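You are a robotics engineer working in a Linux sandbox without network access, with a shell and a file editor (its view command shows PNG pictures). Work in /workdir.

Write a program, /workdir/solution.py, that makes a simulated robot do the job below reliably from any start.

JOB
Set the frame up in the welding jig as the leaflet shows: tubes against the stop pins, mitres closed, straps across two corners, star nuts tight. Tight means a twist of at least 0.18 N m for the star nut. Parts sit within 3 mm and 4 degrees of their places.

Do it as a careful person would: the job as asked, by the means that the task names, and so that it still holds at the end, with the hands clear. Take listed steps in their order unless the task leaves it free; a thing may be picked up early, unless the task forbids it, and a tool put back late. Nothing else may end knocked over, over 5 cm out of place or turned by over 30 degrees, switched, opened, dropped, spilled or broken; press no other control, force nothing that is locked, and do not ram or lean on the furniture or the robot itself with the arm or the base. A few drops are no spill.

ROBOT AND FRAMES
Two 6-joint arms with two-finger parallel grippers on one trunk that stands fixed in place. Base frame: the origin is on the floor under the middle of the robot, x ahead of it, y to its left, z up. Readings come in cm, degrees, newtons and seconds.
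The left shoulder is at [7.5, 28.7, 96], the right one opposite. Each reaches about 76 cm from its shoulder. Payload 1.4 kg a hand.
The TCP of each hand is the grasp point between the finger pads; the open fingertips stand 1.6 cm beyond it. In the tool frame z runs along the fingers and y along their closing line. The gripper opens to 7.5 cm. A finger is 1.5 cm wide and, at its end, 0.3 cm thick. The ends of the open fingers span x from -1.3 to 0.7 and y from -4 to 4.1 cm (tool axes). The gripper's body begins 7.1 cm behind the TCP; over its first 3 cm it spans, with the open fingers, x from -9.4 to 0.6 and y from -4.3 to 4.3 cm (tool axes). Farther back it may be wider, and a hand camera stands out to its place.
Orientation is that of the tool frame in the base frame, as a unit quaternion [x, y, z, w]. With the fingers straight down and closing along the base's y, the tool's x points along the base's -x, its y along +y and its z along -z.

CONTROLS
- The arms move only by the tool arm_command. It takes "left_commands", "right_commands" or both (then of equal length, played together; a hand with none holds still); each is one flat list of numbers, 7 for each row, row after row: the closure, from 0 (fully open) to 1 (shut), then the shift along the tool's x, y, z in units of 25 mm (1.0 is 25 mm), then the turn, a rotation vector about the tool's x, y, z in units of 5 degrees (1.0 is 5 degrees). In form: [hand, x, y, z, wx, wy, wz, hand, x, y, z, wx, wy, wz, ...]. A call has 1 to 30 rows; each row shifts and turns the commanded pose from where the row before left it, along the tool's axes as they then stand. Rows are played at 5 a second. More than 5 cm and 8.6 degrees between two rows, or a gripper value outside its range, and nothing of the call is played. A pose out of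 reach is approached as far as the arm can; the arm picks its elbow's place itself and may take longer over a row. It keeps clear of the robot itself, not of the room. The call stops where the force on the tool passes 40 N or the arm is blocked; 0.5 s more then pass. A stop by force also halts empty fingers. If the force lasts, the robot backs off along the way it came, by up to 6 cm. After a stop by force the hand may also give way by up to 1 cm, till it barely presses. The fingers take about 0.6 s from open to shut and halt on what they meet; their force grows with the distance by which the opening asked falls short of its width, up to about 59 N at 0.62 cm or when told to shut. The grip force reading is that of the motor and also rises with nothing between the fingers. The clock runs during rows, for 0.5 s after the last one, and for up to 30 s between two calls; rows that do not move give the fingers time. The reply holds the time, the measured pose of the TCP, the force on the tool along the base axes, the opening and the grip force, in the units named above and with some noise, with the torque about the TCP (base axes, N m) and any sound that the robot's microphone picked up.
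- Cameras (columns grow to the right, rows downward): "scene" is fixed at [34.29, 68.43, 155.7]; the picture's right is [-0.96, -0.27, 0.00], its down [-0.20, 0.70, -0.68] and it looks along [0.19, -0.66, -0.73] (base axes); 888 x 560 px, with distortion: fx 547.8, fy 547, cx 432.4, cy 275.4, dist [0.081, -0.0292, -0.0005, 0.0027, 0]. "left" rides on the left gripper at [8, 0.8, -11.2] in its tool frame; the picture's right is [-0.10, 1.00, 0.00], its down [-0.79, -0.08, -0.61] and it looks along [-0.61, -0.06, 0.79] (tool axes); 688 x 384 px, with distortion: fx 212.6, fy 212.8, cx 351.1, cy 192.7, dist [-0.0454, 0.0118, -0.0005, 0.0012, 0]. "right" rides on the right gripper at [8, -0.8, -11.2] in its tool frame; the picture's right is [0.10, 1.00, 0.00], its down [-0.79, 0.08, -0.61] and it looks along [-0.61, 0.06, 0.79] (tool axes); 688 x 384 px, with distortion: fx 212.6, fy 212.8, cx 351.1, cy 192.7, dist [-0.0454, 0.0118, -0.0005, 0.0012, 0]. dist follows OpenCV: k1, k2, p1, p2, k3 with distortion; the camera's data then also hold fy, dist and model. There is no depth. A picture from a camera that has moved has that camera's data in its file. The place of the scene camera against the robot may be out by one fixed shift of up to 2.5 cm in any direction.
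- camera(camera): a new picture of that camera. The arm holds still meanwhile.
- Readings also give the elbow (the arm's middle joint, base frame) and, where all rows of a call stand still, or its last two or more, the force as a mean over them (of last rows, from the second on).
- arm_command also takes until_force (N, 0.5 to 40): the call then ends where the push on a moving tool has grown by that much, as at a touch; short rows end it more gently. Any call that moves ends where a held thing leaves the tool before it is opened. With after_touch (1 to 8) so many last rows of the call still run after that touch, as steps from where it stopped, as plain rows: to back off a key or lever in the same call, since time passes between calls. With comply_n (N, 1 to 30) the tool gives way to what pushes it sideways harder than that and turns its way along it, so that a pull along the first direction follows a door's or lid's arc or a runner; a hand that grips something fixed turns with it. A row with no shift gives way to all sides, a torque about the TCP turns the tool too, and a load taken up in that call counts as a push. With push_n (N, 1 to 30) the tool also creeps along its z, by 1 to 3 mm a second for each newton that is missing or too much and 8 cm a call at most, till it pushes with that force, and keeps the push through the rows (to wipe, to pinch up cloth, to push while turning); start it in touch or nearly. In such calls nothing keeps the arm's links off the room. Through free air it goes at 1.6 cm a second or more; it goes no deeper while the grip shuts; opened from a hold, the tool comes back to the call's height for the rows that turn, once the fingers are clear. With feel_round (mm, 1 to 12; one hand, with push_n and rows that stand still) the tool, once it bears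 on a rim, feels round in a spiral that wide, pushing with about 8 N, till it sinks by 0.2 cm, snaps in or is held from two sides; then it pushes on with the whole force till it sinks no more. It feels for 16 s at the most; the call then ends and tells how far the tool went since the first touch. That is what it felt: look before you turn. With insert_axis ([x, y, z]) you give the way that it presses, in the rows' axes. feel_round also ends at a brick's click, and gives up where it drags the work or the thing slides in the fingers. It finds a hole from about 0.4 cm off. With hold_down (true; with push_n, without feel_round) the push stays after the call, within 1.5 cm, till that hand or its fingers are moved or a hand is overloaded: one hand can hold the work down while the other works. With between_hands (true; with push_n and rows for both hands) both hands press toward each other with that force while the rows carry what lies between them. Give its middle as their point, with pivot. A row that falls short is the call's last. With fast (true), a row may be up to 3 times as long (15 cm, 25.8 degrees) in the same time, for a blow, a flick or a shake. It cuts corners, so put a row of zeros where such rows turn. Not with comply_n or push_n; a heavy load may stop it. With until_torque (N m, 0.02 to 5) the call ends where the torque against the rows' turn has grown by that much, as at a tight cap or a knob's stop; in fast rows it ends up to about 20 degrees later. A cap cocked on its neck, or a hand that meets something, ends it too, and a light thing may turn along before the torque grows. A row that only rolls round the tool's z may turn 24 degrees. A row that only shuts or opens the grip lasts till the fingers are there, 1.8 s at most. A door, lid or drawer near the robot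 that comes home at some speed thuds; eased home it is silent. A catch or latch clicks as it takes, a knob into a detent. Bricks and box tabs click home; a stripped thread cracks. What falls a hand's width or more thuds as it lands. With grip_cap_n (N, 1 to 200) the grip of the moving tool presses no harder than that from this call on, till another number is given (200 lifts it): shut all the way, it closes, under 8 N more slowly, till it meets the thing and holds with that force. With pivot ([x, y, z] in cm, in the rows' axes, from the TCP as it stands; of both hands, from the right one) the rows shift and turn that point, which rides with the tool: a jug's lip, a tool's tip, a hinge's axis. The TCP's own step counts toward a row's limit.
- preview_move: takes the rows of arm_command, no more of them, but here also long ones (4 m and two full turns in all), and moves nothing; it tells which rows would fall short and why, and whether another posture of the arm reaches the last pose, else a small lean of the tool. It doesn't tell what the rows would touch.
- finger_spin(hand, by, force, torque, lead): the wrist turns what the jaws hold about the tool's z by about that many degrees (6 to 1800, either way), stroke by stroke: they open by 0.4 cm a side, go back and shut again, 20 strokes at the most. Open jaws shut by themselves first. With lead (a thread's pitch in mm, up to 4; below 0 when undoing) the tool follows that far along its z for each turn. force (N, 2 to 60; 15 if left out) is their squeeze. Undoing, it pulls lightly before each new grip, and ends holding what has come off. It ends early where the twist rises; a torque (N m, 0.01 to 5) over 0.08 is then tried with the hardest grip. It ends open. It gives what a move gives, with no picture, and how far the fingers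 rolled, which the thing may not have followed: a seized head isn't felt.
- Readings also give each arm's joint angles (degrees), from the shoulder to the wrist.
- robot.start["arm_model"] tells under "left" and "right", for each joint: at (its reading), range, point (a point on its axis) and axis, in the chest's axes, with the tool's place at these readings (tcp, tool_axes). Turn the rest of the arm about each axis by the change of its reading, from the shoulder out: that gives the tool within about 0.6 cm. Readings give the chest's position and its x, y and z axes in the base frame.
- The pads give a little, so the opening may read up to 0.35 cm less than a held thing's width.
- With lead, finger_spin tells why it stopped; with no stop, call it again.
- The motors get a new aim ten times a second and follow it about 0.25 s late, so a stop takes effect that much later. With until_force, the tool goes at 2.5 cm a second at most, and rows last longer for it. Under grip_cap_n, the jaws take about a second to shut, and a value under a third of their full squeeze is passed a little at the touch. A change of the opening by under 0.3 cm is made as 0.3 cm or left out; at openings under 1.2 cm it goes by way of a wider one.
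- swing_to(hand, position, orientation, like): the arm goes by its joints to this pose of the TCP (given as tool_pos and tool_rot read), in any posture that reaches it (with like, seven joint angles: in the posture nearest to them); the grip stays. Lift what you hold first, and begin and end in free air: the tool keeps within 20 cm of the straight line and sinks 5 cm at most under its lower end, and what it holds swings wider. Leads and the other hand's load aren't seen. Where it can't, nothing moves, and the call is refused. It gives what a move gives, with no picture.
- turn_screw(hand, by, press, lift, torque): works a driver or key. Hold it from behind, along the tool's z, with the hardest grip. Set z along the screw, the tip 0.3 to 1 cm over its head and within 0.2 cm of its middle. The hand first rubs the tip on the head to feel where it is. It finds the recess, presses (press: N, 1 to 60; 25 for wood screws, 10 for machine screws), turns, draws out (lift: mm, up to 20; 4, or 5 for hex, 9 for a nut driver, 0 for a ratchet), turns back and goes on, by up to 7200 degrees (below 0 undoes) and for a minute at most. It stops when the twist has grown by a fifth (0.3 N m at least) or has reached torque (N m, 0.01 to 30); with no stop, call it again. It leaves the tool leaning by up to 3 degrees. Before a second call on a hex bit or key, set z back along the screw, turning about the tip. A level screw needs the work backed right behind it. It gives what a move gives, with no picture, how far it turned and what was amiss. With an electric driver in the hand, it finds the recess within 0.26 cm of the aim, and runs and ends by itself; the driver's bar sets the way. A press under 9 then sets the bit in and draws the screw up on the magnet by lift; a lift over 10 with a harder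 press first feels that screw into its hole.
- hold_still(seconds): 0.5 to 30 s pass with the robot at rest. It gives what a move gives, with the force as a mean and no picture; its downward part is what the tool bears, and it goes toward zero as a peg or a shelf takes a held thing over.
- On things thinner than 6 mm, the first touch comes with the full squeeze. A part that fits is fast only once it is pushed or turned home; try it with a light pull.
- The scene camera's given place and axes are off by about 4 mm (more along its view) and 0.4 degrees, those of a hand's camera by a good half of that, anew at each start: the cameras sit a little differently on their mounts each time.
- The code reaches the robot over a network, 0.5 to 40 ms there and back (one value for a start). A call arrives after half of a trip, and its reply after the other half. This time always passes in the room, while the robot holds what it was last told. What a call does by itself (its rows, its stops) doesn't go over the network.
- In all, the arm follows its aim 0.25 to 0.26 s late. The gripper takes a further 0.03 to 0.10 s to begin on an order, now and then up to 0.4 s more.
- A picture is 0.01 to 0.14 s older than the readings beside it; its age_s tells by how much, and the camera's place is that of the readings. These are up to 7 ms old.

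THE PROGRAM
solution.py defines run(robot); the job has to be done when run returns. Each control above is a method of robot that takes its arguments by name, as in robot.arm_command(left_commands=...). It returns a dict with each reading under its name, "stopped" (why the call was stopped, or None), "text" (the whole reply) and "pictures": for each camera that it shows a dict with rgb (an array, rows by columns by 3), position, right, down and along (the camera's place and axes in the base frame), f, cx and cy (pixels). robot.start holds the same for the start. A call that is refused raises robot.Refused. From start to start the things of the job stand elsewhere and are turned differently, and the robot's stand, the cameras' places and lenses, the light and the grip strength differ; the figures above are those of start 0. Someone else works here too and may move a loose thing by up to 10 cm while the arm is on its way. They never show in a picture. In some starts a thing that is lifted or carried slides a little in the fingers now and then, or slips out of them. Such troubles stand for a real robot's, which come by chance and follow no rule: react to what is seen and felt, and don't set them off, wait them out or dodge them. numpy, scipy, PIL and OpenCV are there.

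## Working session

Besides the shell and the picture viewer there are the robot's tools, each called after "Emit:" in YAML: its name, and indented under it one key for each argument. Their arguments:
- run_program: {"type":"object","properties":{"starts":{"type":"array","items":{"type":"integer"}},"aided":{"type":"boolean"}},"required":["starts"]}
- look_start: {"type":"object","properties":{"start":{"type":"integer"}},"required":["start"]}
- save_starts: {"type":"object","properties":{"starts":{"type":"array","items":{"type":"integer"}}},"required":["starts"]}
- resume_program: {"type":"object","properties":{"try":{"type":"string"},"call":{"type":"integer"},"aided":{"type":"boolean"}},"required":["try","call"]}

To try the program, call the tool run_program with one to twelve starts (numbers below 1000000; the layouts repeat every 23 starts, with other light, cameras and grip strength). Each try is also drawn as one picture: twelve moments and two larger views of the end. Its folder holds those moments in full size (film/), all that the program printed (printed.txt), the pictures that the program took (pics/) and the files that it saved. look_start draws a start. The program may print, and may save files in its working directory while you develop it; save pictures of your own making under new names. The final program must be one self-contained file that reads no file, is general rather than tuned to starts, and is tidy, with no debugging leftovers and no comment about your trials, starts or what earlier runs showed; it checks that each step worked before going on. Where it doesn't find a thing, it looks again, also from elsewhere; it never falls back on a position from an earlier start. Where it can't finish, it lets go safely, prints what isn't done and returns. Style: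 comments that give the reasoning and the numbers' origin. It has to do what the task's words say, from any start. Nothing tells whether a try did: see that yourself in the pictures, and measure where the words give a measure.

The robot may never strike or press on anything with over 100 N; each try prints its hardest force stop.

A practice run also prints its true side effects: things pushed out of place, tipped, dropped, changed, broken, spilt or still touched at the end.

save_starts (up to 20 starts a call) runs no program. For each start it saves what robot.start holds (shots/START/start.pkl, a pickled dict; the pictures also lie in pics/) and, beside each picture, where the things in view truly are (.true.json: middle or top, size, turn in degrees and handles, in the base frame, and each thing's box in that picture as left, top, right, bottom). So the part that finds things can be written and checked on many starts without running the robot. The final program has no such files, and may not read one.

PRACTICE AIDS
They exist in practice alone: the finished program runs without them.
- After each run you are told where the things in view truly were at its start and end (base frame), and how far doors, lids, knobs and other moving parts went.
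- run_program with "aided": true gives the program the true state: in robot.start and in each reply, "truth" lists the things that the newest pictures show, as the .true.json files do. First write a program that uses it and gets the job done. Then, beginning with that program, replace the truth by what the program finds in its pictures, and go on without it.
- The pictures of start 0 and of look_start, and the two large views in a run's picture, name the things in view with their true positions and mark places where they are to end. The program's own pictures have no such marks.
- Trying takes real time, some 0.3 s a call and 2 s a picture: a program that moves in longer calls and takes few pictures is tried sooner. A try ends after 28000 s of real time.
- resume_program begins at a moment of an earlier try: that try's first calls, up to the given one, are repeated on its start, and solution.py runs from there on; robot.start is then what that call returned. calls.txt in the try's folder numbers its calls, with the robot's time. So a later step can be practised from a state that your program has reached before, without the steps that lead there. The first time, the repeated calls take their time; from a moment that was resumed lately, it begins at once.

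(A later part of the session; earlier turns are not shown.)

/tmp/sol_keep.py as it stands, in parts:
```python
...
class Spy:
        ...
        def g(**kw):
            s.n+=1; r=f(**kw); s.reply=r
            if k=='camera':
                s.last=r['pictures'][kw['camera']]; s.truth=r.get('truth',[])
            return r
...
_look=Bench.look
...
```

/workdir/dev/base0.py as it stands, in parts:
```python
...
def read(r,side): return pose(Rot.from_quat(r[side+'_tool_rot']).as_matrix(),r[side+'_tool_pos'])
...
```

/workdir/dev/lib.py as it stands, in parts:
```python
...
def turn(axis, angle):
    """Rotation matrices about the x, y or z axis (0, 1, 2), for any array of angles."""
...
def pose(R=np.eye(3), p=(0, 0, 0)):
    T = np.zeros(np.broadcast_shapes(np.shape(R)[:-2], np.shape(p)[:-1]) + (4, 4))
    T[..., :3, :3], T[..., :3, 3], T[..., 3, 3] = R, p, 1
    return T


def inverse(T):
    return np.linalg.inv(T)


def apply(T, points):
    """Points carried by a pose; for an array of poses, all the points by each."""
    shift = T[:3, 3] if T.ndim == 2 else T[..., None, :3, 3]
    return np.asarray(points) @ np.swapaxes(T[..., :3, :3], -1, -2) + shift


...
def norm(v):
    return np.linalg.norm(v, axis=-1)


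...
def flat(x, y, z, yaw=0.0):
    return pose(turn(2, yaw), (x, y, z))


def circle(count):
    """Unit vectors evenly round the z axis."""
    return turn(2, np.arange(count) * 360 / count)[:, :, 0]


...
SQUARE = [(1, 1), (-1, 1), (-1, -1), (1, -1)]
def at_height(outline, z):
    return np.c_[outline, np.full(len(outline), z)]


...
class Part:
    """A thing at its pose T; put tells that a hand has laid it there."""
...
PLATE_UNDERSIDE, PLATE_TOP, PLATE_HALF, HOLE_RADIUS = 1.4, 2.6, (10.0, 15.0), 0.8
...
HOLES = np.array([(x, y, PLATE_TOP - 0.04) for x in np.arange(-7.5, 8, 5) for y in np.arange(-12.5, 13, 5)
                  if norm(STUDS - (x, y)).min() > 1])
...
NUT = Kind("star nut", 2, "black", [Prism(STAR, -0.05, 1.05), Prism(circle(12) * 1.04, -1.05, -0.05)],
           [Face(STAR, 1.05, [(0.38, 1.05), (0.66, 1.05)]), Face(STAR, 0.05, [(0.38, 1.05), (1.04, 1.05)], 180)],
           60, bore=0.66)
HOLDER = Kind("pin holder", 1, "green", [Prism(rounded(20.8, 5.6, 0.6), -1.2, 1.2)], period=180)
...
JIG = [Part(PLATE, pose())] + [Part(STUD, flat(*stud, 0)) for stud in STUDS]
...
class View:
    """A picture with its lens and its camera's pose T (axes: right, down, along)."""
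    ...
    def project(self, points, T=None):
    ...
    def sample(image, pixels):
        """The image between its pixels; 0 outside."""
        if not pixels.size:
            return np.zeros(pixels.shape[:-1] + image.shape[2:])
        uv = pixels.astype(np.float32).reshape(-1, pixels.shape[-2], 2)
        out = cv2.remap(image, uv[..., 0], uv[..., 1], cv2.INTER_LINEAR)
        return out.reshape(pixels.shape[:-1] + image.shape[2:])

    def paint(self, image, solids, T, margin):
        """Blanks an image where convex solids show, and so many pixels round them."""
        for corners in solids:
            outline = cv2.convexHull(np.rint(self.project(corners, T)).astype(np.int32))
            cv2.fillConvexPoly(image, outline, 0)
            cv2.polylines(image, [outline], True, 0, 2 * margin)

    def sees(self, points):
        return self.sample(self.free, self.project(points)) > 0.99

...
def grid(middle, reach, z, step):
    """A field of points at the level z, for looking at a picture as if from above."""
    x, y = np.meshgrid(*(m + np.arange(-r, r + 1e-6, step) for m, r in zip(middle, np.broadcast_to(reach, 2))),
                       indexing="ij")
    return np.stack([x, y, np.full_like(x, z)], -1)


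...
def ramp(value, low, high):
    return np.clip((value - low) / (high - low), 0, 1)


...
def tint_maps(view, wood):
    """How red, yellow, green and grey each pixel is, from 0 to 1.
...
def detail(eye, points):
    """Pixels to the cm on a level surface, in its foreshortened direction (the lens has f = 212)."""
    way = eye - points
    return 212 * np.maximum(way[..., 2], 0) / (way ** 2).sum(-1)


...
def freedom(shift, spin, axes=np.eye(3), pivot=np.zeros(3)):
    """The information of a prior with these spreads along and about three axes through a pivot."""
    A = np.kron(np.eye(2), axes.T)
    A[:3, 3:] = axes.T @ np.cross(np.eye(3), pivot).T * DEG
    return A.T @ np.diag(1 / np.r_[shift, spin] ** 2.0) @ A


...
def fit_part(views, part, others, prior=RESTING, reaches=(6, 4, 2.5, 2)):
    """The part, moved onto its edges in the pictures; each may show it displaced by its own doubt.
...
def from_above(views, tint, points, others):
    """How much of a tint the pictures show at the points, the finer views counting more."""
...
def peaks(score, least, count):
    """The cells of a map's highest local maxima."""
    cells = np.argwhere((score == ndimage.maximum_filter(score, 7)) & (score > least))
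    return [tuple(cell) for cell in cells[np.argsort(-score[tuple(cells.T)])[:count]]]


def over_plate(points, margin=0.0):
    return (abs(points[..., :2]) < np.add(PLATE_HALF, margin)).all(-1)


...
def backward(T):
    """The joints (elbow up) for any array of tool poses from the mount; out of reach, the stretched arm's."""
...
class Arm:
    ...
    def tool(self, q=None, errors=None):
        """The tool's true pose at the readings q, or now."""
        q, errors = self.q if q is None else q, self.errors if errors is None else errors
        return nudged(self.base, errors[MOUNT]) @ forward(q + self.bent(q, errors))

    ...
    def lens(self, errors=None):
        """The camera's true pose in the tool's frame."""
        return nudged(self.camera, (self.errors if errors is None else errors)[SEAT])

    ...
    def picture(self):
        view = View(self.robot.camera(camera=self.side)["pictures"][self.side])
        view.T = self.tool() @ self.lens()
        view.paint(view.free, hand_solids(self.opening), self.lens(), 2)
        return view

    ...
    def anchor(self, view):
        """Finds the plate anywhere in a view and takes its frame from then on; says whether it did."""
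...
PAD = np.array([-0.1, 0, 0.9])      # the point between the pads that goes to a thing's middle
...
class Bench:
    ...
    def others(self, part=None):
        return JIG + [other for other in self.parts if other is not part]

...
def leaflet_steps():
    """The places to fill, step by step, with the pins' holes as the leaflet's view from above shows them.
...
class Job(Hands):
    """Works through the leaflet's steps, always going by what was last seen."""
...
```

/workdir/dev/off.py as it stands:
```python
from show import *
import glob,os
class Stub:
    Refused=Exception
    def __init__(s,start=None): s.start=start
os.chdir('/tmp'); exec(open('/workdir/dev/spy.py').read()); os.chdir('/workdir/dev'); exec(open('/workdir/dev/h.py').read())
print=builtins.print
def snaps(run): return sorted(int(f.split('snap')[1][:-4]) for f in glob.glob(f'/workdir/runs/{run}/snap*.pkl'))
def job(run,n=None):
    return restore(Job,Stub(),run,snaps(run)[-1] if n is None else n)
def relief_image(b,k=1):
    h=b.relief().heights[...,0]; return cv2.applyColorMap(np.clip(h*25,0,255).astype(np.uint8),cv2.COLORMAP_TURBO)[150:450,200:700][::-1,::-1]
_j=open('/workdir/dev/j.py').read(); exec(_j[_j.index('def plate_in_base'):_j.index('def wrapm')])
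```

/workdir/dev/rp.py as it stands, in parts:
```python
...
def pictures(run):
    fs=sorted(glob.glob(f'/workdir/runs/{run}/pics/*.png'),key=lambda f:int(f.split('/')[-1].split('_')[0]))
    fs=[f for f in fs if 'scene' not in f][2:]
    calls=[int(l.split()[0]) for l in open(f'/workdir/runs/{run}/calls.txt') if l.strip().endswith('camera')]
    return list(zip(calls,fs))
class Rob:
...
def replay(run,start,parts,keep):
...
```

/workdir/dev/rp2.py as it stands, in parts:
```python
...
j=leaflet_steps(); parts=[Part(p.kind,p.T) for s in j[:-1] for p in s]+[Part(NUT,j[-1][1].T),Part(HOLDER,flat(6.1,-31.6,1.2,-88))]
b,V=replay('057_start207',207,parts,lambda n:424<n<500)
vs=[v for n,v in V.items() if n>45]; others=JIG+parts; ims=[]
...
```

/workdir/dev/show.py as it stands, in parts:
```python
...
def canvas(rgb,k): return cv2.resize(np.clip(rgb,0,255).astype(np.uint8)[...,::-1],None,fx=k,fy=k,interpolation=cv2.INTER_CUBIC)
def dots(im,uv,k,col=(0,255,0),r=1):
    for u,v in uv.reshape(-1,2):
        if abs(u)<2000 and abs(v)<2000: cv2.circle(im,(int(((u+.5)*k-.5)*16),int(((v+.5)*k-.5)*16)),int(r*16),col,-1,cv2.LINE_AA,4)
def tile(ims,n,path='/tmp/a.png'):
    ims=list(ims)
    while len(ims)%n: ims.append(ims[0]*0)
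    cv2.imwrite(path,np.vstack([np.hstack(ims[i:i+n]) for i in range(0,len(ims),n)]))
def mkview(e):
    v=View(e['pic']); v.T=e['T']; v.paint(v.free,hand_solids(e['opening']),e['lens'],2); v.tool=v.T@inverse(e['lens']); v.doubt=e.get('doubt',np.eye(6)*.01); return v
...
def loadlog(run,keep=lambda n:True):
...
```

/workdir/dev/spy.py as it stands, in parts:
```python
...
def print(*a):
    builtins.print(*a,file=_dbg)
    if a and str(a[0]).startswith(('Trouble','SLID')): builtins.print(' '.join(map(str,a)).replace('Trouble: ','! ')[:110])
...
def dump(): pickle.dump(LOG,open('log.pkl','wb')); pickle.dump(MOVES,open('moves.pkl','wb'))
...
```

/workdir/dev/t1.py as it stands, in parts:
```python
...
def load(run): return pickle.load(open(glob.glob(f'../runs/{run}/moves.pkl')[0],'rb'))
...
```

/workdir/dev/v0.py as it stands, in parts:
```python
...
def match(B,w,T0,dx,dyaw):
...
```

View /tmp/a.png

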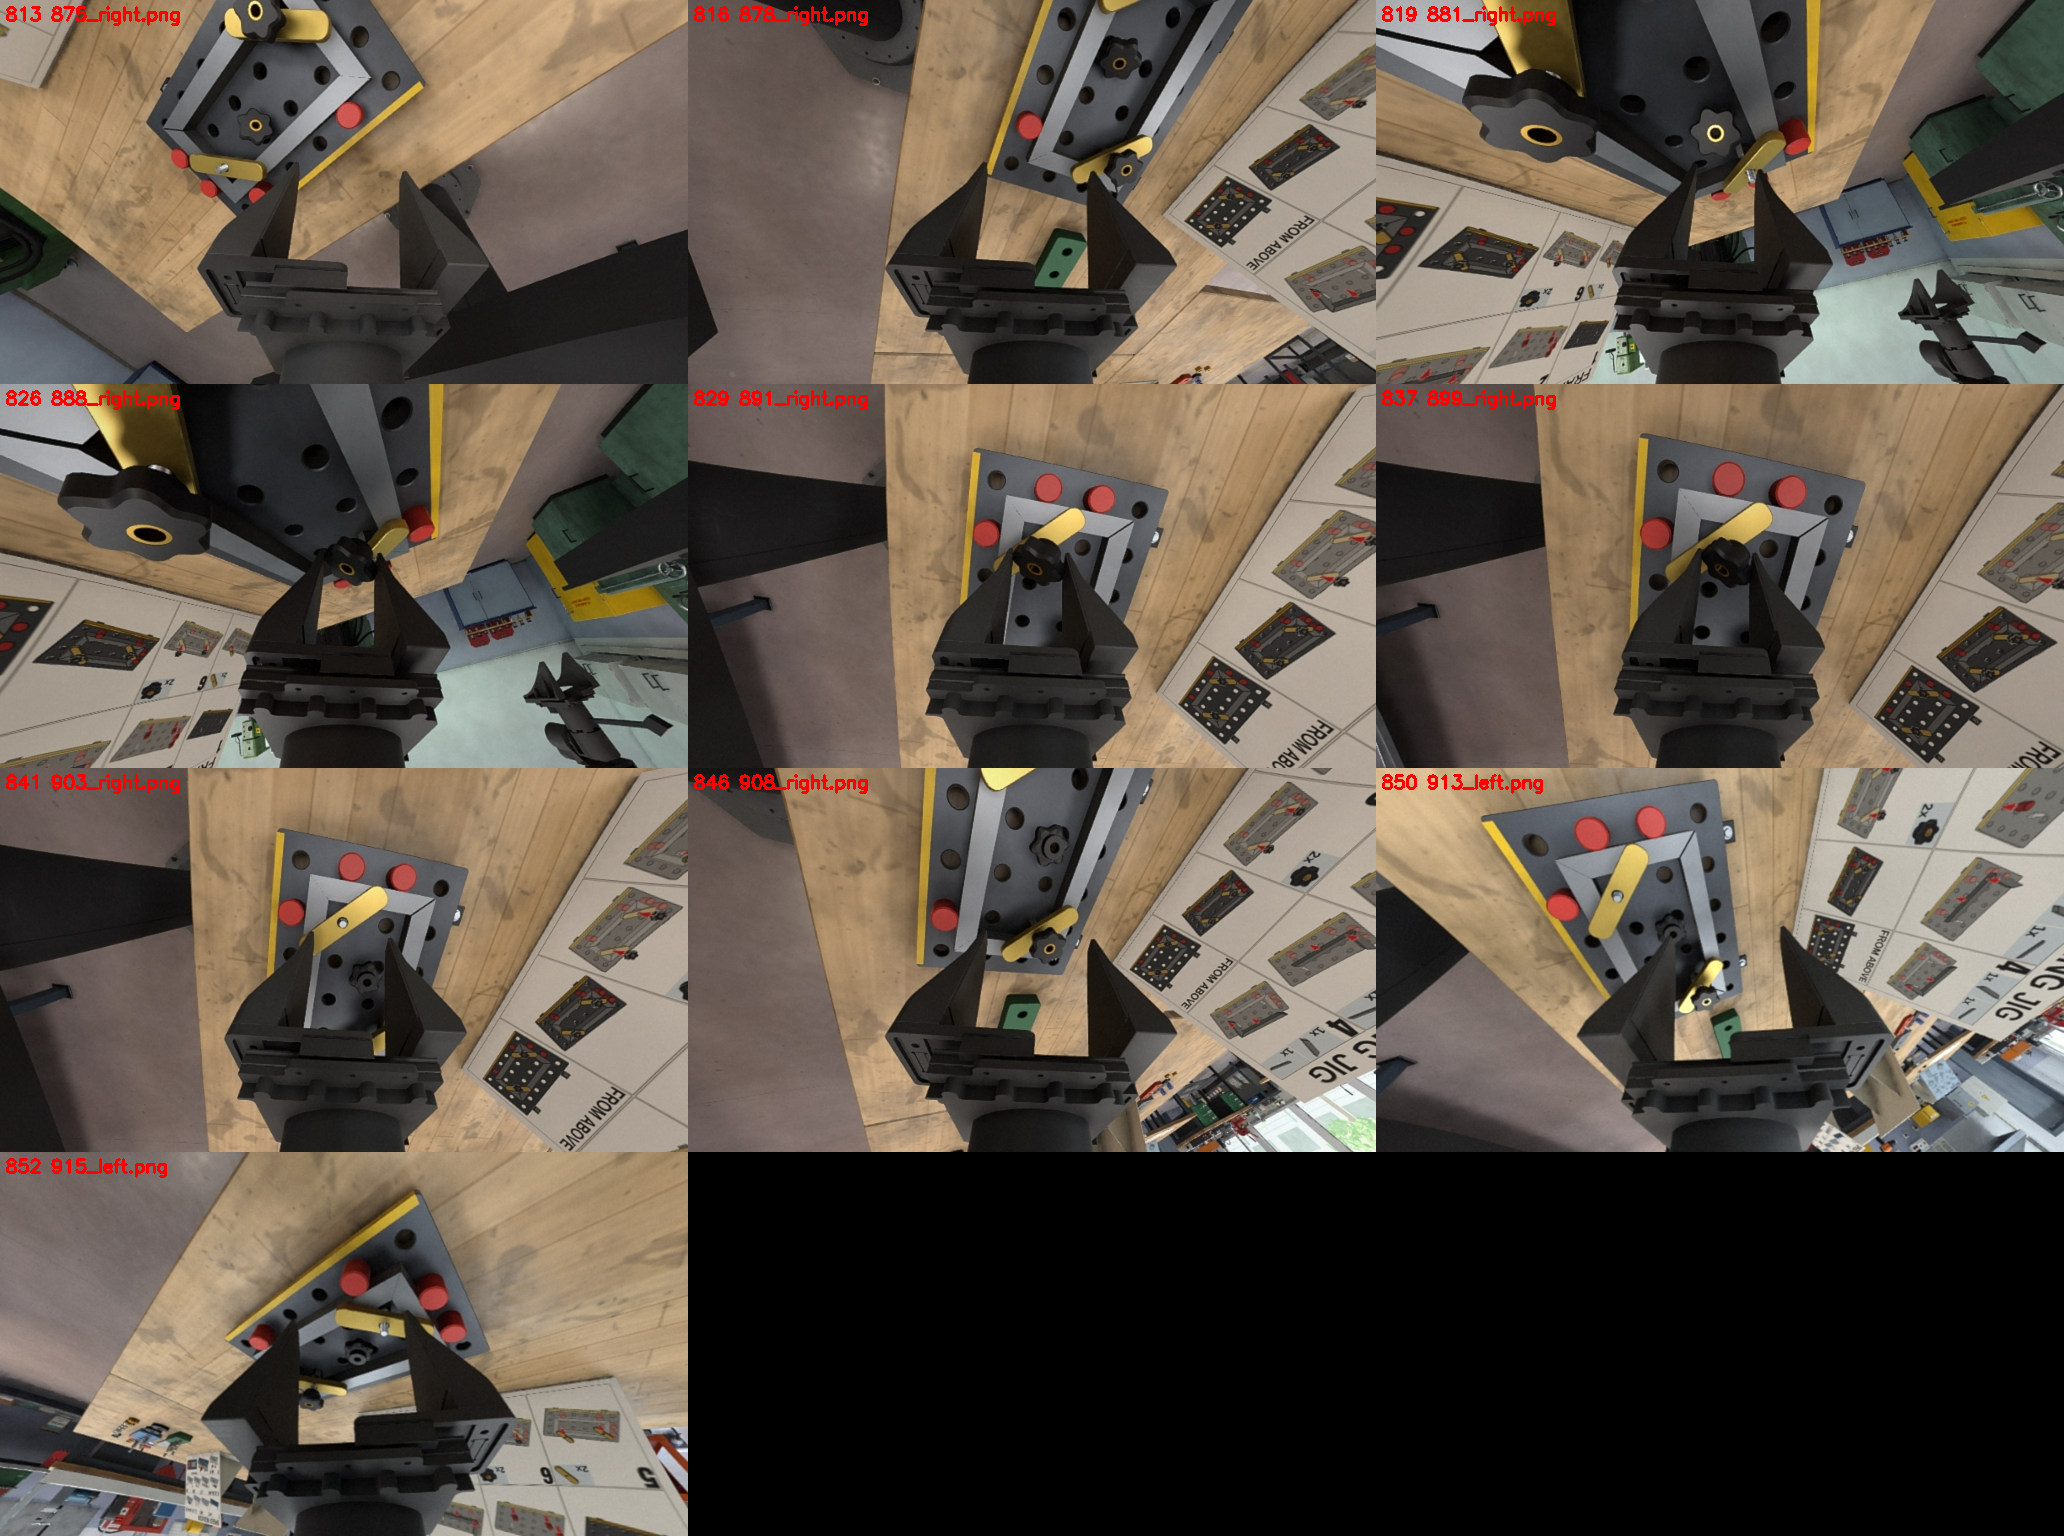

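```bash
cd /workdir && cat > /tmp/st2.py <<'P'
import glob,re,numpy as np,collections
D=collections.defaultdict(list)
for f in sorted(glob.glob('runs/04[389]*/dbg.txt')+glob.glob('runs/05*/dbg.txt')):
    L=open(f).read().split('\n'); cur=None
    for i,l in enumerate(L):
        if m:=re.match(r'LEG \[(\d+).*?\] [LR] (stop pin|long tube|short tube|strap|star nut) (p\S+ t\S+)',l): cur=m
        m=re.match(r'\s+inspect \[(.*?)\] (\S+) (\S+) (\d+) (\S+)',l)
        if m and cur:
            tb=L[i+1].strip()[12:] if 'true-belief' in L[i+1] else ''
            D[cur[2]].append((float(m[2]),float(m[3]),int(m[4]),f.split('/')[1],cur[1],cur[3],m[1],m[5],tb))
for k,v in D.items():
    a=np.array([x[:3] for x in v]); print(k,len(v),'share',np.percentile(a[:,0],[0,1,2,5,10,50]).round(2),'seen',np.percentile(a[:,2],[0,5,50]))
    for x in sorted(v)[:16 if k=='star nut' else 7]: print('    ',*x)
P
python3 /tmp/st2.py
```

```text
stop pin 622 share [0.22 0.31 0.35 0.4  0.44 0.54] seen [20. 22. 41.]
     0.22 0.15 25 055_start175 129 p-45 t0 -0.03 -0.   -0.01 -0.01  0.02 -0.01 2.42 [-0.11  0.17  0.01] tilt 90 vs 90
     0.22 0.17 26 049_start106 165 p-45 t0  0.06  0.01  0.06 -0.02 -0.1  -0.02 2.38 [ 0.02 -0.05 -0.13] tilt 0 vs 1
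     0.25 0.2 26 048_start114 88 p-45 t0  0.03 -0.01  0.05 -0.02 -0.18 -0.02 2.38 
     0.27 0.2 27 043_start68 95 p-45 t0  0.06 -0.    0.06  0.03 -0.06  0.03 2.41 [ 0.06 -0.09 -0.04] tilt 0 vs 0
     0.3 0.28 26 043_start93 150 p-45 t0  0.07  0.02  0.06 -0.03 -0.11 -0.03 2.4 [ 0.08  0.09 -0.02] tilt 1 vs 0
     0.3 0.3 24 048_start123 95 p-45 t0 -0.02 -0.02  0.03  0.01  0.11  0.01 2.38 
     0.31 0.24 22 050_start129 122 p-45 t0  0.01 -0.    0.01 -0.01 -0.01 -0.01 2.39 [-0.18  0.09  0.06] tilt 90 vs 90
short tube 273 share [0.35 0.47 0.49 0.55 0.62 0.79] seen [14. 20. 26.]
     0.35 0.39 15 049_start108 486 p0 t90 0.01 0.   0.06 0.03 1.42 0.07 1.96 [-1.81 -0.83 -0.03] tilt 150 vs 30 yaw -1.4
     0.37 0.29 15 049_start108 486 p0 t90 -0.04 -0.   -0.02  0.   -0.2   0.03 1.96 [ 1.91 -0.09 -0.07] tilt 90 vs 90 yaw -0.2
     0.47 0.62 22 049_start104 328 p40 t0 -0.04 -0.   -0.02 -0.03 -0.38 -0.09 1.97 [-0.06 -0.07 -0.1 ] tilt 0 vs 0 yaw 0.1
     0.47 0.69 15 055_start174 409 p0 t-90  0.26 -0.01  0.05 -0.02 -0.87 -0.01 1.93 [ 0.27 -0.12 -0.06] tilt 150 vs 30 yaw -1.5
     0.48 0.19 20 049_start104 328 p40 t0 -0.   -0.   -0.01 -0.04  0.16 -0.   1.97 [ 0.01  0.   -0.08] tilt 1 vs 1 yaw 0.0
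     0.48 0.81 14 054_start171 349 p0 t90 -0.06 -0.01 -0.1  -0.01 -1.9   0.09 1.96 
     0.5 0.58 20 048_start123 317 p10 t0 -0.01 -0.01 -0.04 -0.06 -0.76 -0.19 1.98 
long tube 284 share [0.33 0.4  0.5  0.6  0.62 0.77] seen [24. 26. 34.]
     0.33 0.05 25 050_start124 206 p0 t-9  0.06 -0.02 -0.06 -0.01 -0.95  0.09 1.98 [-0.09 -0.14  0.21] tilt 10 vs 9 yaw 0.1
     0.37 0.02 24 050_start124 206 p0 t-9  0.01 -0.02 -0.15 -0.01 -0.44  0.06 1.98 [0.06 0.   0.22] tilt 1 vs 0 yaw 0.2
     0.39 0.38 42 050_start126 213 p30 t0  0.07 -0.01  0.03  0.07  1.14  0.11 1.98 [ 0.01 -0.08 -0.24] tilt 3 vs 2 yaw -0.1
     0.4 0.46 40 048_start121 219 p20 t0  0.16  0.07  0.5  -0.11  4.98 -0.44 1.99 
     0.45 0.56 25 055_start182 263 p10 t-9 -0.07 -0.02 -0.14  0.02  0.99  0.17 1.98 [-0.05  0.12 -0.07] tilt 168 vs 12 yaw -0.3
     0.46 0.55 29 049_start109 447 p50 t0  0.12 -0.02  0.01  0.1  -0.55  0.05 1.98 [-0.03 -0.02 -0.05] tilt 0 vs 1 yaw 0.6
     0.52 0.67 26 055_start182 263 p10 t-9 -0.03 -0.01 -0.08 -0.01  0.85  0.02 1.98 [ 0.06 -0.16 -0.02] tilt 179 vs 0 yaw -0.2
strap 227 share [0.49 0.51 0.52 0.56 0.59 0.68] seen [33. 33. 40.]
     0.49 0.33 42 055_start175 370 p0 t0 -0.04 -0.02 -0.01 -0.01 -0.24 -0.1  2.17 
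     0.5 0.48 35 043_start100 443 p10 t0  0.04 -0.01 -0.03  0.03 -0.91  0.12 2.13 [ 0.01  0.01 -0.05] tilt 0 vs 1 yaw -0.9
     0.51 0.34 39 050_start127 237 p0 t0  0.08  0.   -0.03 -0.   -1.41 -0.39 2.18 [ 0.04 -0.16 -0.  ] tilt 0 vs 1 yaw 0.0
     0.51 0.38 42 050_start130 341 p0 t0 -0.01 -0.01 -0.02 -0.01 -0.11 -0.06 2.18 [ 0.03  0.02 -0.06] tilt 0 vs 0 yaw -0.4
     0.51 0.45 43 043_start99 647 p0 t0  0.05  0.01 -0.03  0.03 -0.5  -0.06 2.18 [-0.06 -0.02  0.04] tilt 0 vs 0 yaw -0.0
     0.52 0.41 42 050_start129 288 p0 t0  0.09 -0.    0.02  0.01 -0.47 -0.27 2.17 [ 0.02 -0.08  0.  ] tilt 0 vs 1 yaw -0.4
     0.52 0.42 44 048_start102 353 p0 t0 -0.08  0.01  0.04  0.   -0.16 -0.15 2.18 
star nut 278 share [0.24 0.32 0.36 0.39 0.43 0.52] seen [36.   47.85 51.  ]
     0.24 0.1 36 051_start127 336 p-130 t0  0.04 -0.    0.02  0.02 -0.14 -0.05 3.66 [ 0.08  0.15 -0.07] tilt 180 vs 180
     0.3 0.25 54 052_start147 586 p-45 t0  0.16  0.02  0.07  0.07  0.06 -0.02 3.65 [-0.12  0.06 -0.12] tilt 3 vs 0
     0.3 0.27 41 050_start126 377 p-45 t0  0.09  0.02  0.04 -0.   -0.1   0.11 3.63 [ 0.58  0.   -0.19] tilt 90 vs 87
     0.33 0.1 38 051_start127 336 p-130 t0  0.04 -0.01  0.03  0.02  0.04 -0.04 3.66 [-0.06  0.02 -0.24] tilt 96 vs 96
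     0.33 0.3 51 043_start75 396 p-20 t0  0.04 -0.01  0.02 -0.02 -0.   -0.07 3.65 [ 0.12 -0.01  0.03] tilt 0 vs 0
     0.35 0.34 52 048_start121 342 p-20 t0 -0.03 -0.01 -0.01 -0.01  0.01 -0.01 3.63 
     0.37 0.3 53 043_start93 351 p-10 t0 -0.15 -0.   -0.02  0.02  0.13 -0.02 3.64 [ 0.06  0.   -0.04] tilt 0 vs 0
     0.37 0.32 49 043_start75 414 p-30 t0  0.04 -0.01 -0.01 -0.   -0.01 -0.05 3.65 [0.08 0.04 0.01] tilt 0 vs 0
     0.37 0.36 50 049_start106 533 p-10 t0 -0.01 -0.02  0.01 -0.06  0.08  0.02 3.65 [0.16 0.02 0.02] tilt 0 vs 0
     0.38 0.32 52 054_start170 369 p-40 t0  0.06 -0.   -0.01 -0.03  0.05  0.03 3.63 
     0.38 0.37 52 048_start121 361 p-25 t0  0.01 -0.01 -0.01 -0.   -0.02 -0.05 3.65 
     0.39 0.32 55 052_start147 586 p-45 t0  0.16  0.01  0.43  0.11 -0.17 -0.12 3.65 [-0.02 -0.25  0.03] tilt 90 vs 90
     0.39 0.34 52 043_start76 723 p-20 t0 -0.1  -0.   -0.04 -0.    0.05 -0.   3.69 [ 0.15  0.08 -0.13] tilt 1 vs 1
     0.39 0.36 53 048_start102 400 p-10 t0 -0.1  -0.01 -0.02 -0.02  0.22 -0.02 3.71 
     0.39 0.37 52 048_start121 361 p-25 t0 -0.03 -0.01 -0.01  0.    0.   -0.06 3.65 
     0.4 0.34 48 050_start128 792 p120 t0  0.07  0.   -0.   -0.01 -0.05  0.03 3.67 [ 0.09  0.1  -0.47] tilt 180 vs 157
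```

```bash
cd /workdir/dev && cat > rp4.py <<'P'
from rp import *
run='057_start207'
r=Rob(pickle.load(open(f'/workdir/shots/207/start.pkl','rb'))); b=Job(r); a=b.arms[1]
P=dict(pictures(run))
b2,V=replay(run,207,[],lambda n:False); wood=b2.arms[1].wood
for n in (407,409,416,826,829,837):
    f=P[n]; pic=json.load(open(f[:-3]+'json')); pic['rgb']=cv2.imread(f)[...,::-1].copy(); r.pic=pic; a.opening=3.66
    v=a.picture(); v.tints=tint_maps(v,wood); v.doubt=np.zeros((6,6)); tool=a.tool(); out=[]
    for pitch in (-45,-35,-20,0):
        best=[]
        for yaw in range(0,60,10):
            R=turn(1,180-pitch); held=inverse(pose(R,-R@PAD))@pose(turn(2,yaw)); g=Part(NUT,tool@held)
            prior=freedom((0.1,0.03,0.07),(0.4,0.6,0.4),tool[:3,:3],apply(tool,PAD)-g.place)
            best.append(fit_part([v],g,[],prior,(4,2.5,2)).share)
        out.append(np.round(best,2))
    print(n,*out)
P
python3 rp4.py
```

```text
407 [0.6  0.42 0.36 0.29 0.35 0.48] [0.62 0.47 0.38 0.29 0.37 0.5 ] [0.51 0.33 0.28 0.24 0.27 0.33] [0.1  0.15 0.15 0.15 0.1  0.14]
409 [0.56 0.42 0.4  0.36 0.4  0.49] [0.59 0.47 0.41 0.39 0.41 0.49] [0.47 0.33 0.28 0.29 0.3  0.31] [0.14 0.13 0.19 0.17 0.15 0.14]
416 [0.52 0.36 0.34 0.3  0.35 0.4 ] [0.53 0.43 0.36 0.27 0.37 0.43] [0.41 0.3  0.28 0.3  0.26 0.28] [0.14 0.14 0.18 0.15 0.18 0.14]
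826 [0.27 0.27 0.26 0.21 0.23 0.25] [0.31 0.19 0.25 0.28 0.26 0.23] [0.17 0.2  0.23 0.25 0.23 0.2 ] [0.2  0.18 0.18 0.19 0.18 0.17]
829 [0.26 0.22 0.27 0.22 0.27 0.32] [0.29 0.22 0.29 0.32 0.25 0.3 ] [0.32 0.26 0.3  0.32 0.27 0.25] [0.19 0.22 0.24 0.21 0.24 0.29]
837 [0.22 0.27 0.14 0.19 0.14 0.28] [0.28 0.2  0.27 0.21 0.29 0.29] [0.29 0.28 0.26 0.26 0.27 0.27] [0.28 0.2  0.22 0.24 0.23 0.25]
```

```bash
cd /workdir/dev && cat > rp5.py <<'P'
from rp import *
import rp
j=leaflet_steps(); parts=[Part(p.kind,p.T) for s in j[:-1] for p in s]+[Part(NUT,j[-1][1].T),Part(HOLDER,flat(6.1,-31.6,1.2,-88))]
# store light maps from above per view
run='057_start207'; r=Rob(pickle.load(open(f'/workdir/shots/207/start.pkl','rb'))); b=Job(r); out=[]
for n,f in pictures(run):
    if n>45 and not (424<n<817 or 845<n<1500): continue
    pic=json.load(open(f[:-3]+'json')); pic['rgb']=cv2.imread(f)[...,::-1].copy(); r.pic=pic
    a=b.arms['right' in f]; q=backward(inverse(a.mount)@View(pic).T@inverse(a.camera)); a.slack=np.clip((q-a.q)/.2,-1,1); a.q=q; a.opening=7.5
    if a.base is a.mount: a.anchor(a.picture()); continue
    if n>45: b.parts=list(parts)
    v=rp._look(b,a)
    if n>45: out.append(dict(n=n,f=f,T=v.T,lens=a.lens(),opening=7.5,doubt=v.doubt,wood=a.wood,holes=getattr(v,'holes',0)))
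pickle.dump((out,[(p.kind.name,p.T) for p in parts]),open('/workdir/dev/v207.pkl','wb')); print(len(out))
P
python3 rp5.py; cat > rp6.py <<'P'
from rp import *
E,parts=pickle.load(open('v207.pkl','rb')); parts=[Part(KINDS[k],T) for k,T in parts]
def view(e):
    pic=json.load(open(e['f'][:-3]+'json')); pic['rgb']=cv2.imread(e['f'])[...,::-1].copy()
    v=mkview(dict(e,pic=pic)); v.tints=tint_maps(v,e['wood']); v.n=e['n']; v.e=e; return v
def groups():
    for Es,true in (([e for e in E if e['n']<817],(-1.64,1.8,4.2)),([e for e in E if e['n']>845],(1.3,1.3,3.65))):
        for i in range(0,len(Es)-25,26):
            vs=[view(e) for e in Es[i:i+26]]
            yield vs,np.array(true),parts
    for start,n in ((424,489),(489,550),(550,610)):
        vs=loadlog('050_start128',lambda x:start<x<=n); yield vs[:26],np.array([-.1,-.2,4.5]),vs[-1].parts
def dimples(shade,radius,rank=1):
    ring = np.stack([np.roll(shade, tuple(d), (0, 1)) for d in np.rint(circle(8)[:, :2] * radius).astype(int)])
    return np.sort(ring, 0)[rank] - shade
if __name__=='__main__':
    import collections; R=collections.defaultdict(list)
    for vs,true,parts in groups():
        for cnt in (3,6,12,26):
            for z in (1.0,1.6):
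                points=grid((0,0),np.add(PLATE_HALF,3),PLATE_TOP+z,.25); L=from_above(vs[:cnt],'light',points,[])
                for blur in (2.5,3.5):
                    for rad in (10,12):
                        for rank in (1,2):
                            d=dimples(cv2.GaussianBlur(L,(0,0),blur),rad,rank)*over_plate(points)
                            pk=peaks(d,0.02,12); hit=[i for i,c in enumerate(pk) if norm(points[c][:2]-true[:2])<1.3]
                            R[z,blur,rad,rank].append((hit[0],d[pk[hit[0]]]) if hit else (12,0))
    for k,v in R.items():
        v=np.array(v); print(k,'top1',(v[:,0]<1).sum(),'top3',(v[:,0]<3).sum(),'top5',(v[:,0]<5).sum(),'of',len(v),'depth',np.percentile(v[:,1],[5,20,50]))
P
python3 rp6.py
```

```text
424
(1.0, 2.5, 10, 1) top1 1 top3 5 top5 8 of 76 depth [0. 0. 0.]
(1.0, 2.5, 10, 2) top1 2 top3 7 top5 14 of 76 depth [0. 0. 0.]
(1.0, 2.5, 12, 1) top1 3 top3 10 top5 13 of 76 depth [0. 0. 0.]
(1.0, 2.5, 12, 2) top1 1 top3 7 top5 13 of 76 depth [0. 0. 0.]
(1.0, 3.5, 10, 1) top1 10 top3 16 top5 17 of 76 depth [0. 0. 0.]
(1.0, 3.5, 10, 2) top1 3 top3 12 top5 13 of 76 depth [0. 0. 0.]
(1.0, 3.5, 12, 1) top1 10 top3 18 top5 19 of 76 depth [0.   0.   0.11]
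(1.0, 3.5, 12, 2) top1 3 top3 11 top5 15 of 76 depth [0. 0. 0.]
(1.6, 2.5, 10, 1) top1 3 top3 11 top5 15 of 76 depth [0. 0. 0.]
(1.6, 2.5, 10, 2) top1 2 top3 9 top5 11 of 76 depth [0. 0. 0.]
(1.6, 2.5, 12, 1) top1 6 top3 15 top5 16 of 76 depth [0. 0. 0.]
(1.6, 2.5, 12, 2) top1 4 top3 8 top5 12 of 76 depth [0. 0. 0.]
(1.6, 3.5, 10, 1) top1 9 top3 17 top5 18 of 76 depth [0. 0. 0.]
(1.6, 3.5, 10, 2) top1 4 top3 15 top5 16 of 76 depth [0. 0. 0.]
(1.6, 3.5, 12, 1) top1 9 top3 18 top5 18 of 76 depth [0. 0. 0.]
(1.6, 3.5, 12, 2) top1 5 top3 15 top5 18 of 76 depth [0. 0. 0.]
```

```bash
cd /workdir/dev && cat > rp7.py <<'P'
from rp6 import *
ims=[]
for g,(vs,true,parts) in enumerate(groups()):
    if g in (0,2,4,6,8,10,13,16,17,18):
      for cnt in (6,26):
        points=grid((0,0),np.add(PLATE_HALF,1),PLATE_TOP+1.6,.25); L=from_above(vs[:cnt],'light',points,[])
        im=canvas(np.dstack([ramp(L,3.3,5.3)*255]*3),3); dots(im,np.array([(true[1]+16)*4,(true[0]+11)*4]),3,(0,0,255),2); cv2.putText(im,f'{vs[0].n} {cnt}',(5,15),0,.5,(0,0,255)); ims.append(im)
tile(ims,4)
P
python3 rp7.py
```

```text
(no output)
```

View /tmp/a.png

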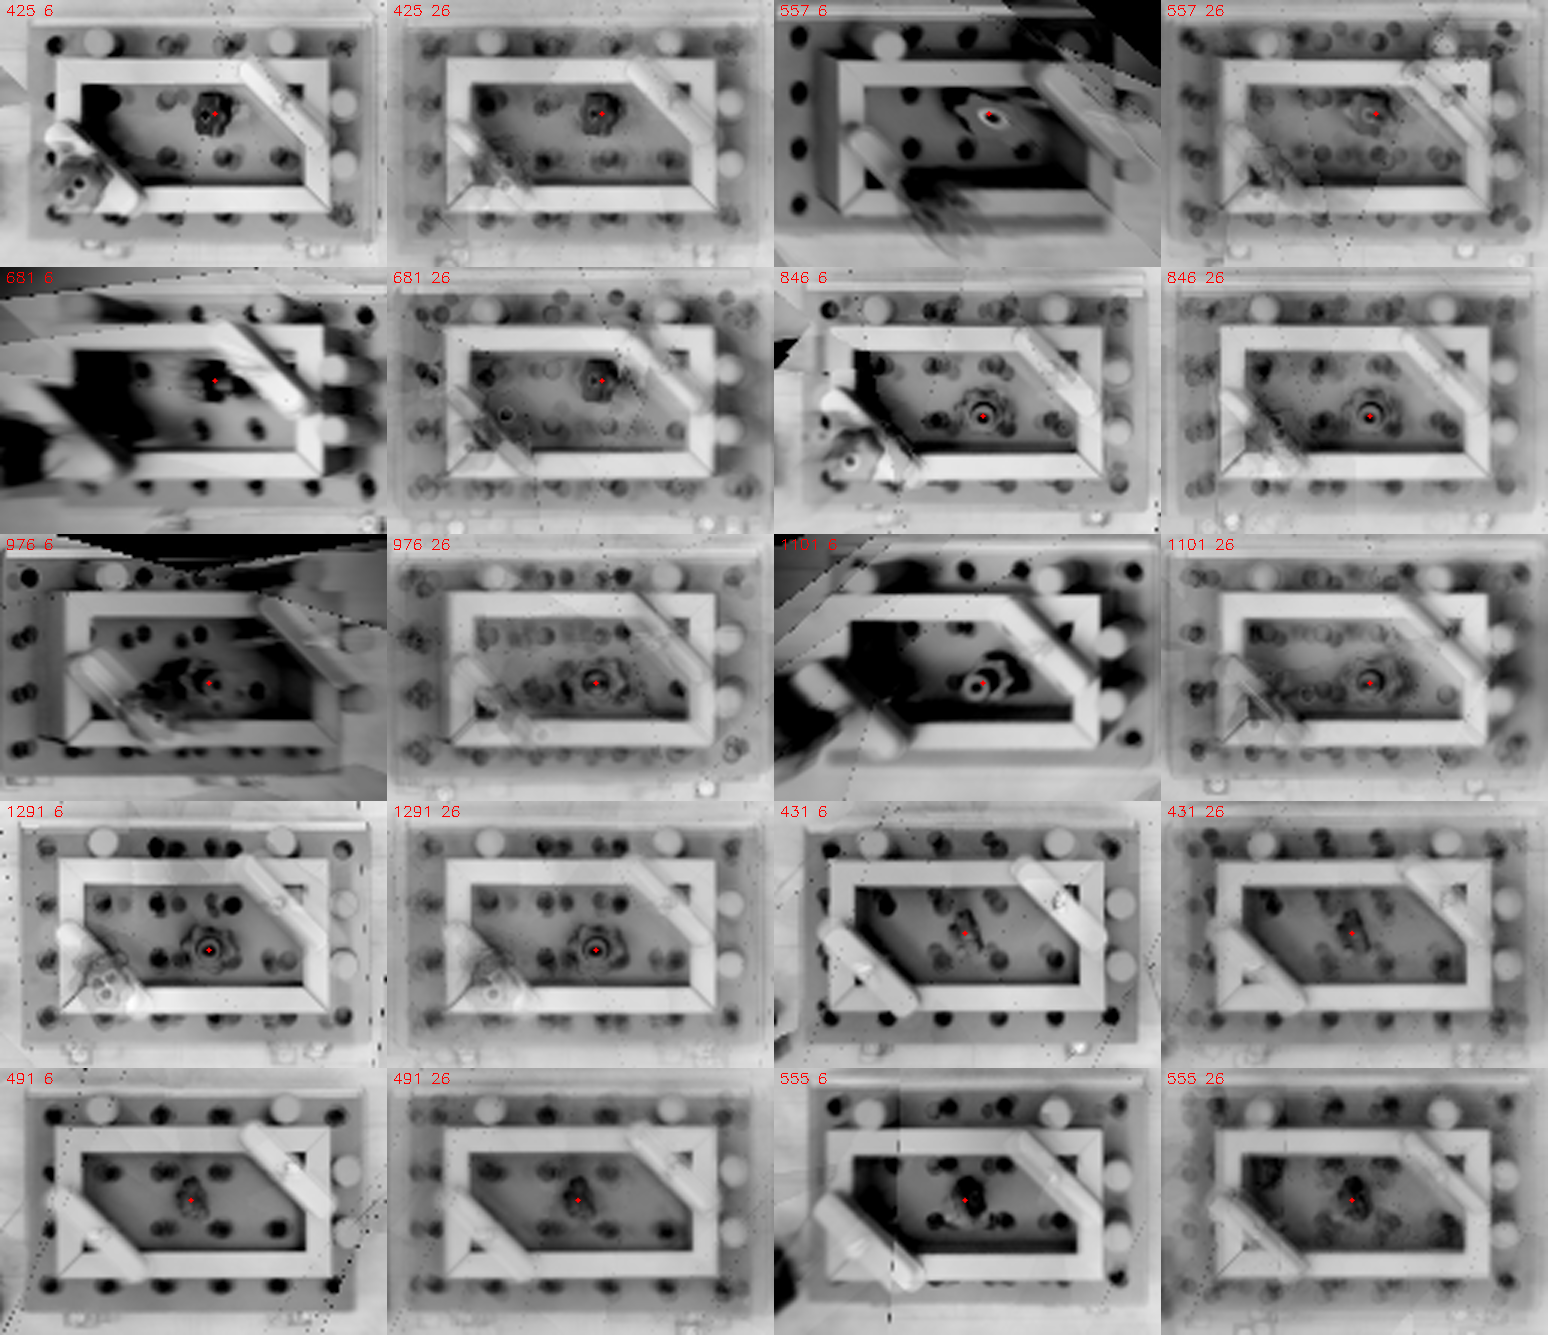

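```bash
cd /workdir/dev && cat > rp8.py <<'P'
from rp6 import *
def busy(views,others,z,lo,hi,margin=2):
    points = grid((0, 0), PLATE_HALF, PLATE_TOP + z, 0.25); total=weights=0
    for view in views:
        bare=np.ones_like(view.free); view.paint(bare,[at_height(np.multiply(SQUARE,np.subtract(PLATE_HALF,1)),PLATE_TOP)],view.T,1)
        bare=(1-bare)*view.free
        view.paint(bare,HOLES[:,None]+HOLE_RADIUS*circle(8),view.T,margin)
        for o in others[1:]: view.paint(bare,[p.corners for p in o.kind.prisms],inverse(o.T)@view.T,margin+1)
        if not hasattr(view,'lap'): view.lap=abs(cv2.Laplacian(cv2.GaussianBlur(view.tints['light'],(0,0),0.8),-1))
        uv=view.project(points); w=view.sample(bare,uv)*np.clip(detail(view.T[:3,3],points),0,8)**2
        total=total+w*view.sample(ramp(view.lap,lo,hi),uv); weights=weights+w
    return points,total,weights
if __name__=='__main__':
    import collections; R=collections.defaultdict(list); ims=[]
    for g,(vs,true,parts) in enumerate(groups()):
        for cnt in (3,6,12,26):
            good=sum(v.sees(true[None])[0] and detail(v.T[:3,3],true)>5 for v in vs[:cnt])
            if not good: continue
            for z in (1.0,):
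                for lo,hi in ((.01,.03),(.02,.04),(.03,.06)):
                    points,t,w=busy(vs[:cnt],JIG+parts,z,lo,hi)
                    for blur in (3,4.5):
                      for w0 in (20,60):
                        d=cv2.GaussianBlur(t/(w+w0),(0,0),blur)
                        pk=peaks(d,0.0,12); hit=[i for i,c in enumerate(pk) if norm(points[c][:2]-true[:2])<1.3]
                        R[z,lo,blur,w0].append((hit[0],d[pk[hit[0]]],d[pk[1 if hit[0]==0 else 0]]) if hit else (12,0,0))
                    if lo==.02 and cnt==6 and g%2==0: ims.append(canvas(np.dstack([t/(w+20)*255]*3),2.5))
    for k,v in R.items():
        v=np.array(v); print(k,'top1',(v[:,0]<1).sum(),'top3',(v[:,0]<3).sum(),'top5',(v[:,0]<5).sum(),'of',len(v),'depth',np.percentile(v[:,1],[5,20,50]),np.percentile(v[:,2],[50,90]))
    tile(ims,5)
P
python3 rp8.py
```

```text
(1.0, 0.01, 3, 20) top1 61 top3 61 top5 61 of 61 depth [0.6  0.65 0.73] [0.36 0.47]
(1.0, 0.01, 3, 60) top1 59 top3 59 top5 59 of 61 depth [0.46 0.55 0.65] [0.28 0.36]
(1.0, 0.01, 4.5, 20) top1 61 top3 61 top5 61 of 61 depth [0.5  0.56 0.63] [0.28 0.42]
(1.0, 0.01, 4.5, 60) top1 61 top3 61 top5 61 of 61 depth [0.38 0.46 0.54] [0.22 0.32]
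(1.0, 0.02, 3, 20) top1 61 top3 61 top5 61 of 61 depth [0.53 0.57 0.66] [0.31 0.42]
(1.0, 0.02, 3, 60) top1 60 top3 60 top5 60 of 61 depth [0.41 0.5  0.57] [0.23 0.31]
(1.0, 0.02, 4.5, 20) top1 61 top3 61 top5 61 of 61 depth [0.43 0.48 0.55] [0.25 0.36]
(1.0, 0.02, 4.5, 60) top1 61 top3 61 top5 61 of 61 depth [0.33 0.41 0.47] [0.19 0.28]
(1.0, 0.03, 3, 20) top1 59 top3 59 top5 59 of 61 depth [0.43 0.48 0.57] [0.25 0.36]
(1.0, 0.03, 3, 60) top1 60 top3 60 top5 60 of 61 depth [0.34 0.42 0.49] [0.19 0.26]
(1.0, 0.03, 4.5, 20) top1 61 top3 61 top5 61 of 61 depth [0.35 0.4  0.49] [0.2  0.29]
(1.0, 0.03, 4.5, 60) top1 61 top3 61 top5 61 of 61 depth [0.27 0.35 0.4 ] [0.15 0.23]
```

View /tmp/a.png

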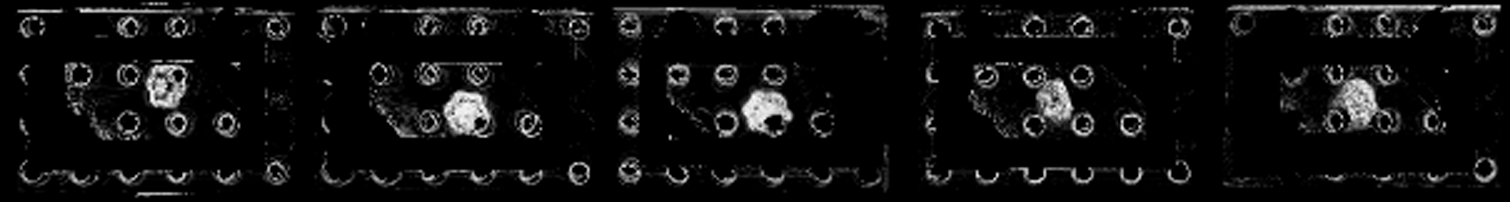

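```bash
cd /workdir && grep -n "def flat_guesses" -B8 -A20 src/25_find.py | head -5; sed -n '/def inspect/,/def grasp/p;/def enter/,/def lower/p;/def lay_down/,/def empty_hand/p' src/60_hands.py; sed -n '/^def cheapest_legs/,/^def resting_places/p' src/4*.py
```

```text
234-            for cell in peaks(scores.max(0), 0.3, 4) for flip in ((0, 180) if kind.period == 360 else (0,))]
235-
236-
237-def slanted(slant, step):
238-    """Turns that lean the z axis over by slant, toward all sides."""
    def inspect(self, arm):
        """Measures how the load sits in the fingers."""
        view, load = self.look(arm), arm.load
        self.check_hold(arm)
        view.doubt, axes = np.zeros((6, 6)), view.tool[:3, :3]
        # One picture tells little of depth and tilt, so these stay near how it was gripped.  Only
        # a flat thing shows well enough how it has sagged about the closing line.
        gripped = Part(load.kind, view.tool @ load.gripped)
        prior = freedom((0.1, 0.03, load.depth_doubt), (0.4, 0.6 if load.kind in (PIN, NUT) else 2, 0.4), axes,
                        apply(view.tool, PAD) - gripped.place)
        seen = fit_part([view], gripped, [], prior, (4, 2.5, 2) if load.kind in (PIN, NUT) else (7, 4, 2.5, 2))
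        print("   inspect", gap(load.gripped, inverse(view.tool) @ seen.T), round(seen.share, 2), round(seen.worst, 2), seen.seen, arm.opening)  #DBG
        load.T = inverse(view.tool) @ seen.T

    def grasp(self, arm, part, seen, grip):
    def enter(self, arm, goal, depth):
        """Joins a pin and its hole, or a hole and its stud, which meet depth over the goal.

        What stays on the rim is rubbed round under 2 N.  An aim that is merely lower would bend
        the soft wrist and skid away, so each joint is given its own share of that push.
        """
        mouth = apply(arm.load.T, arm.load.kind.bottom * UP)
        for aside in PECKS:
            arm.settle(arm.holding(goal, (depth + 0.35) * UP + aside), 0.08, mouth)
            state(arm, goal, "above")  #DBG
            arm.glide(arm.holding(goal, (depth - 0.8) * UP + aside), 4, free=False)
            state(arm, goal, "peck")  #DBG
            if arm.over(goal) > depth - 0.4:
                circles = arm.joints(arm.holding(goal, (depth - 0.4) * UP + aside + RUB))
                arm.follow(circles + give(arm.q, mouth, 2), free=False)
                state(arm, goal, "rub")  #DBG
            if arm.over(goal) < depth - 0.4:
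                arm.glide(arm.holding(goal, -0.3 * UP), 4, free=False)
                state(arm, goal, "seat")  #DBG
                # The motors' readings miss how the arm bends under the push; the plate's holes show it.
                self.look(arm)
                state(arm, goal, "seen")  #DBG
                if arm.over(goal) < depth - 0.5:        # from there it drops the rest by itself
                    arm.load.lifted = False
                    return
            arm.glide(arm.holding(goal, (depth + 0.6) * UP + aside), 4, free=False)
            self.inspect(arm)
        raise Trouble(f"the {arm.load.kind.name} does not go in")

    @staticmethod
    def lower(arm, goal, aside=0):
    def lay_down(self, arm):
        """Puts a load that cannot go where it should on the nearest free spot of the bench."""
        load, relief = arm.load, self.relief()
        self.rise(arm)
        R = (arm.tool() @ load.T)[:3, :3]
        # It keeps the side down that is nearest to being so; a pin stands on its shank or lies.
        down = unit(R[2] * (1, 1, 0)) if load.kind is PIN and R[2, 2] < 0.7 else UP
        R = Rotation.align_vectors([UP], [R @ down])[0].as_matrix() @ R
        turns = pose(turn(2, np.arange(0, 360, 20)) @ R, -(load.kind.points @ R.T)[:, 2].min() * UP)
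        goals = (pose(p=self.spots(3, 0, 7))[:, None] @ turns).reshape(-1, 4, 4)
        tools, opening = goals @ inverse(load.T), arm.opening + 1.2
        good = np.flatnonzero(np.minimum(arm.play(tools), arm.play(shifted(tools, HOVER * UP))) > 5)
        for k in good[np.argsort(norm(tools[good] - arm.tool())[:, :3].sum(1))]:
            hand = apply(shifted(tools[k], 0.5 * UP), hand_points(opening))
            if relief.bears(apply(goals[k], load.kind.points), 0) and relief.room(hand) > 0.5:
                self.bring(arm, goals[k])
                self.lower(arm, goals[k])
                return self.release(arm, goals[k], opening)
        raise Trouble(f"there is no spot to put the {load.kind.name} down")

    def empty_hand(self):
def cheapest_legs(stops, goals):
    """The cheapest way from the first stop to one of the next few: (cost, [(from, arm, grip, to)]).

    Every leg costs 1 besides its grip's cost at both ends; four legs are the most.
    """
    cost = np.array([stop.cost.min(-1).ravel() for stop in stops])
    ahead = np.full(len(stops), np.inf)
    ahead[1:1 + goals] = 0
    grip, then = np.zeros(len(stops), int), np.zeros(len(stops), int)
    for _ in range(4):
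        putting = cost + ahead[:, None]
        putting[0] = np.inf
        taking = 1 + cost + putting.min(0)
        better = taking.min(1) < ahead
        ahead[better], grip[better] = taking.min(1)[better], taking.argmin(1)[better]
        then[better] = putting.argmin(0)[grip[better]]
    legs, at = [], 0
    while 0 < ahead[at] < 1e5:
        legs.append((stops[at], *divmod(grip[at], stops[0].cost.shape[1]), stops[then[at]]))
        at = then[at]
    return ahead[0], legs


def plan_legs(arms, part, goals, rests, relief, mishaps):
    """The legs that bring a part to one of the goals, by way of some of the rests if need be."""
    stops = [Stop(arms, part, mishaps, first=True)] + [Stop(arms, Part(part.kind, T), mishaps, last=True) for T in goals]
    for detours in (False, True):
        if detours:
            for T in rests():
                stops.append(Stop(arms, Part(part.kind, T), mishaps))
                # What slips within a hand's breadth of the bench's edge may bounce off it.
                stops[-1].cost += 0.25 * (relief.under(T[:3, 3] + 6 * circle(4))[:, 0] < 0).any()
        # Room is slow to measure, so that is done only for the stops of the best way so far.
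        while True:
            cost, legs = cheapest_legs(stops, len(goals))
            unmeasured = {stop for leg in legs for stop in (leg[0], leg[3]) if stop.room is None}
            if not unmeasured:
                break
            for stop in unmeasured:
                stop.measure(relief)
        if cost < 2.2:          # no detour can be cheaper than this
            break
    return cost, legs


def resting_places(kind, relief, bench):
```

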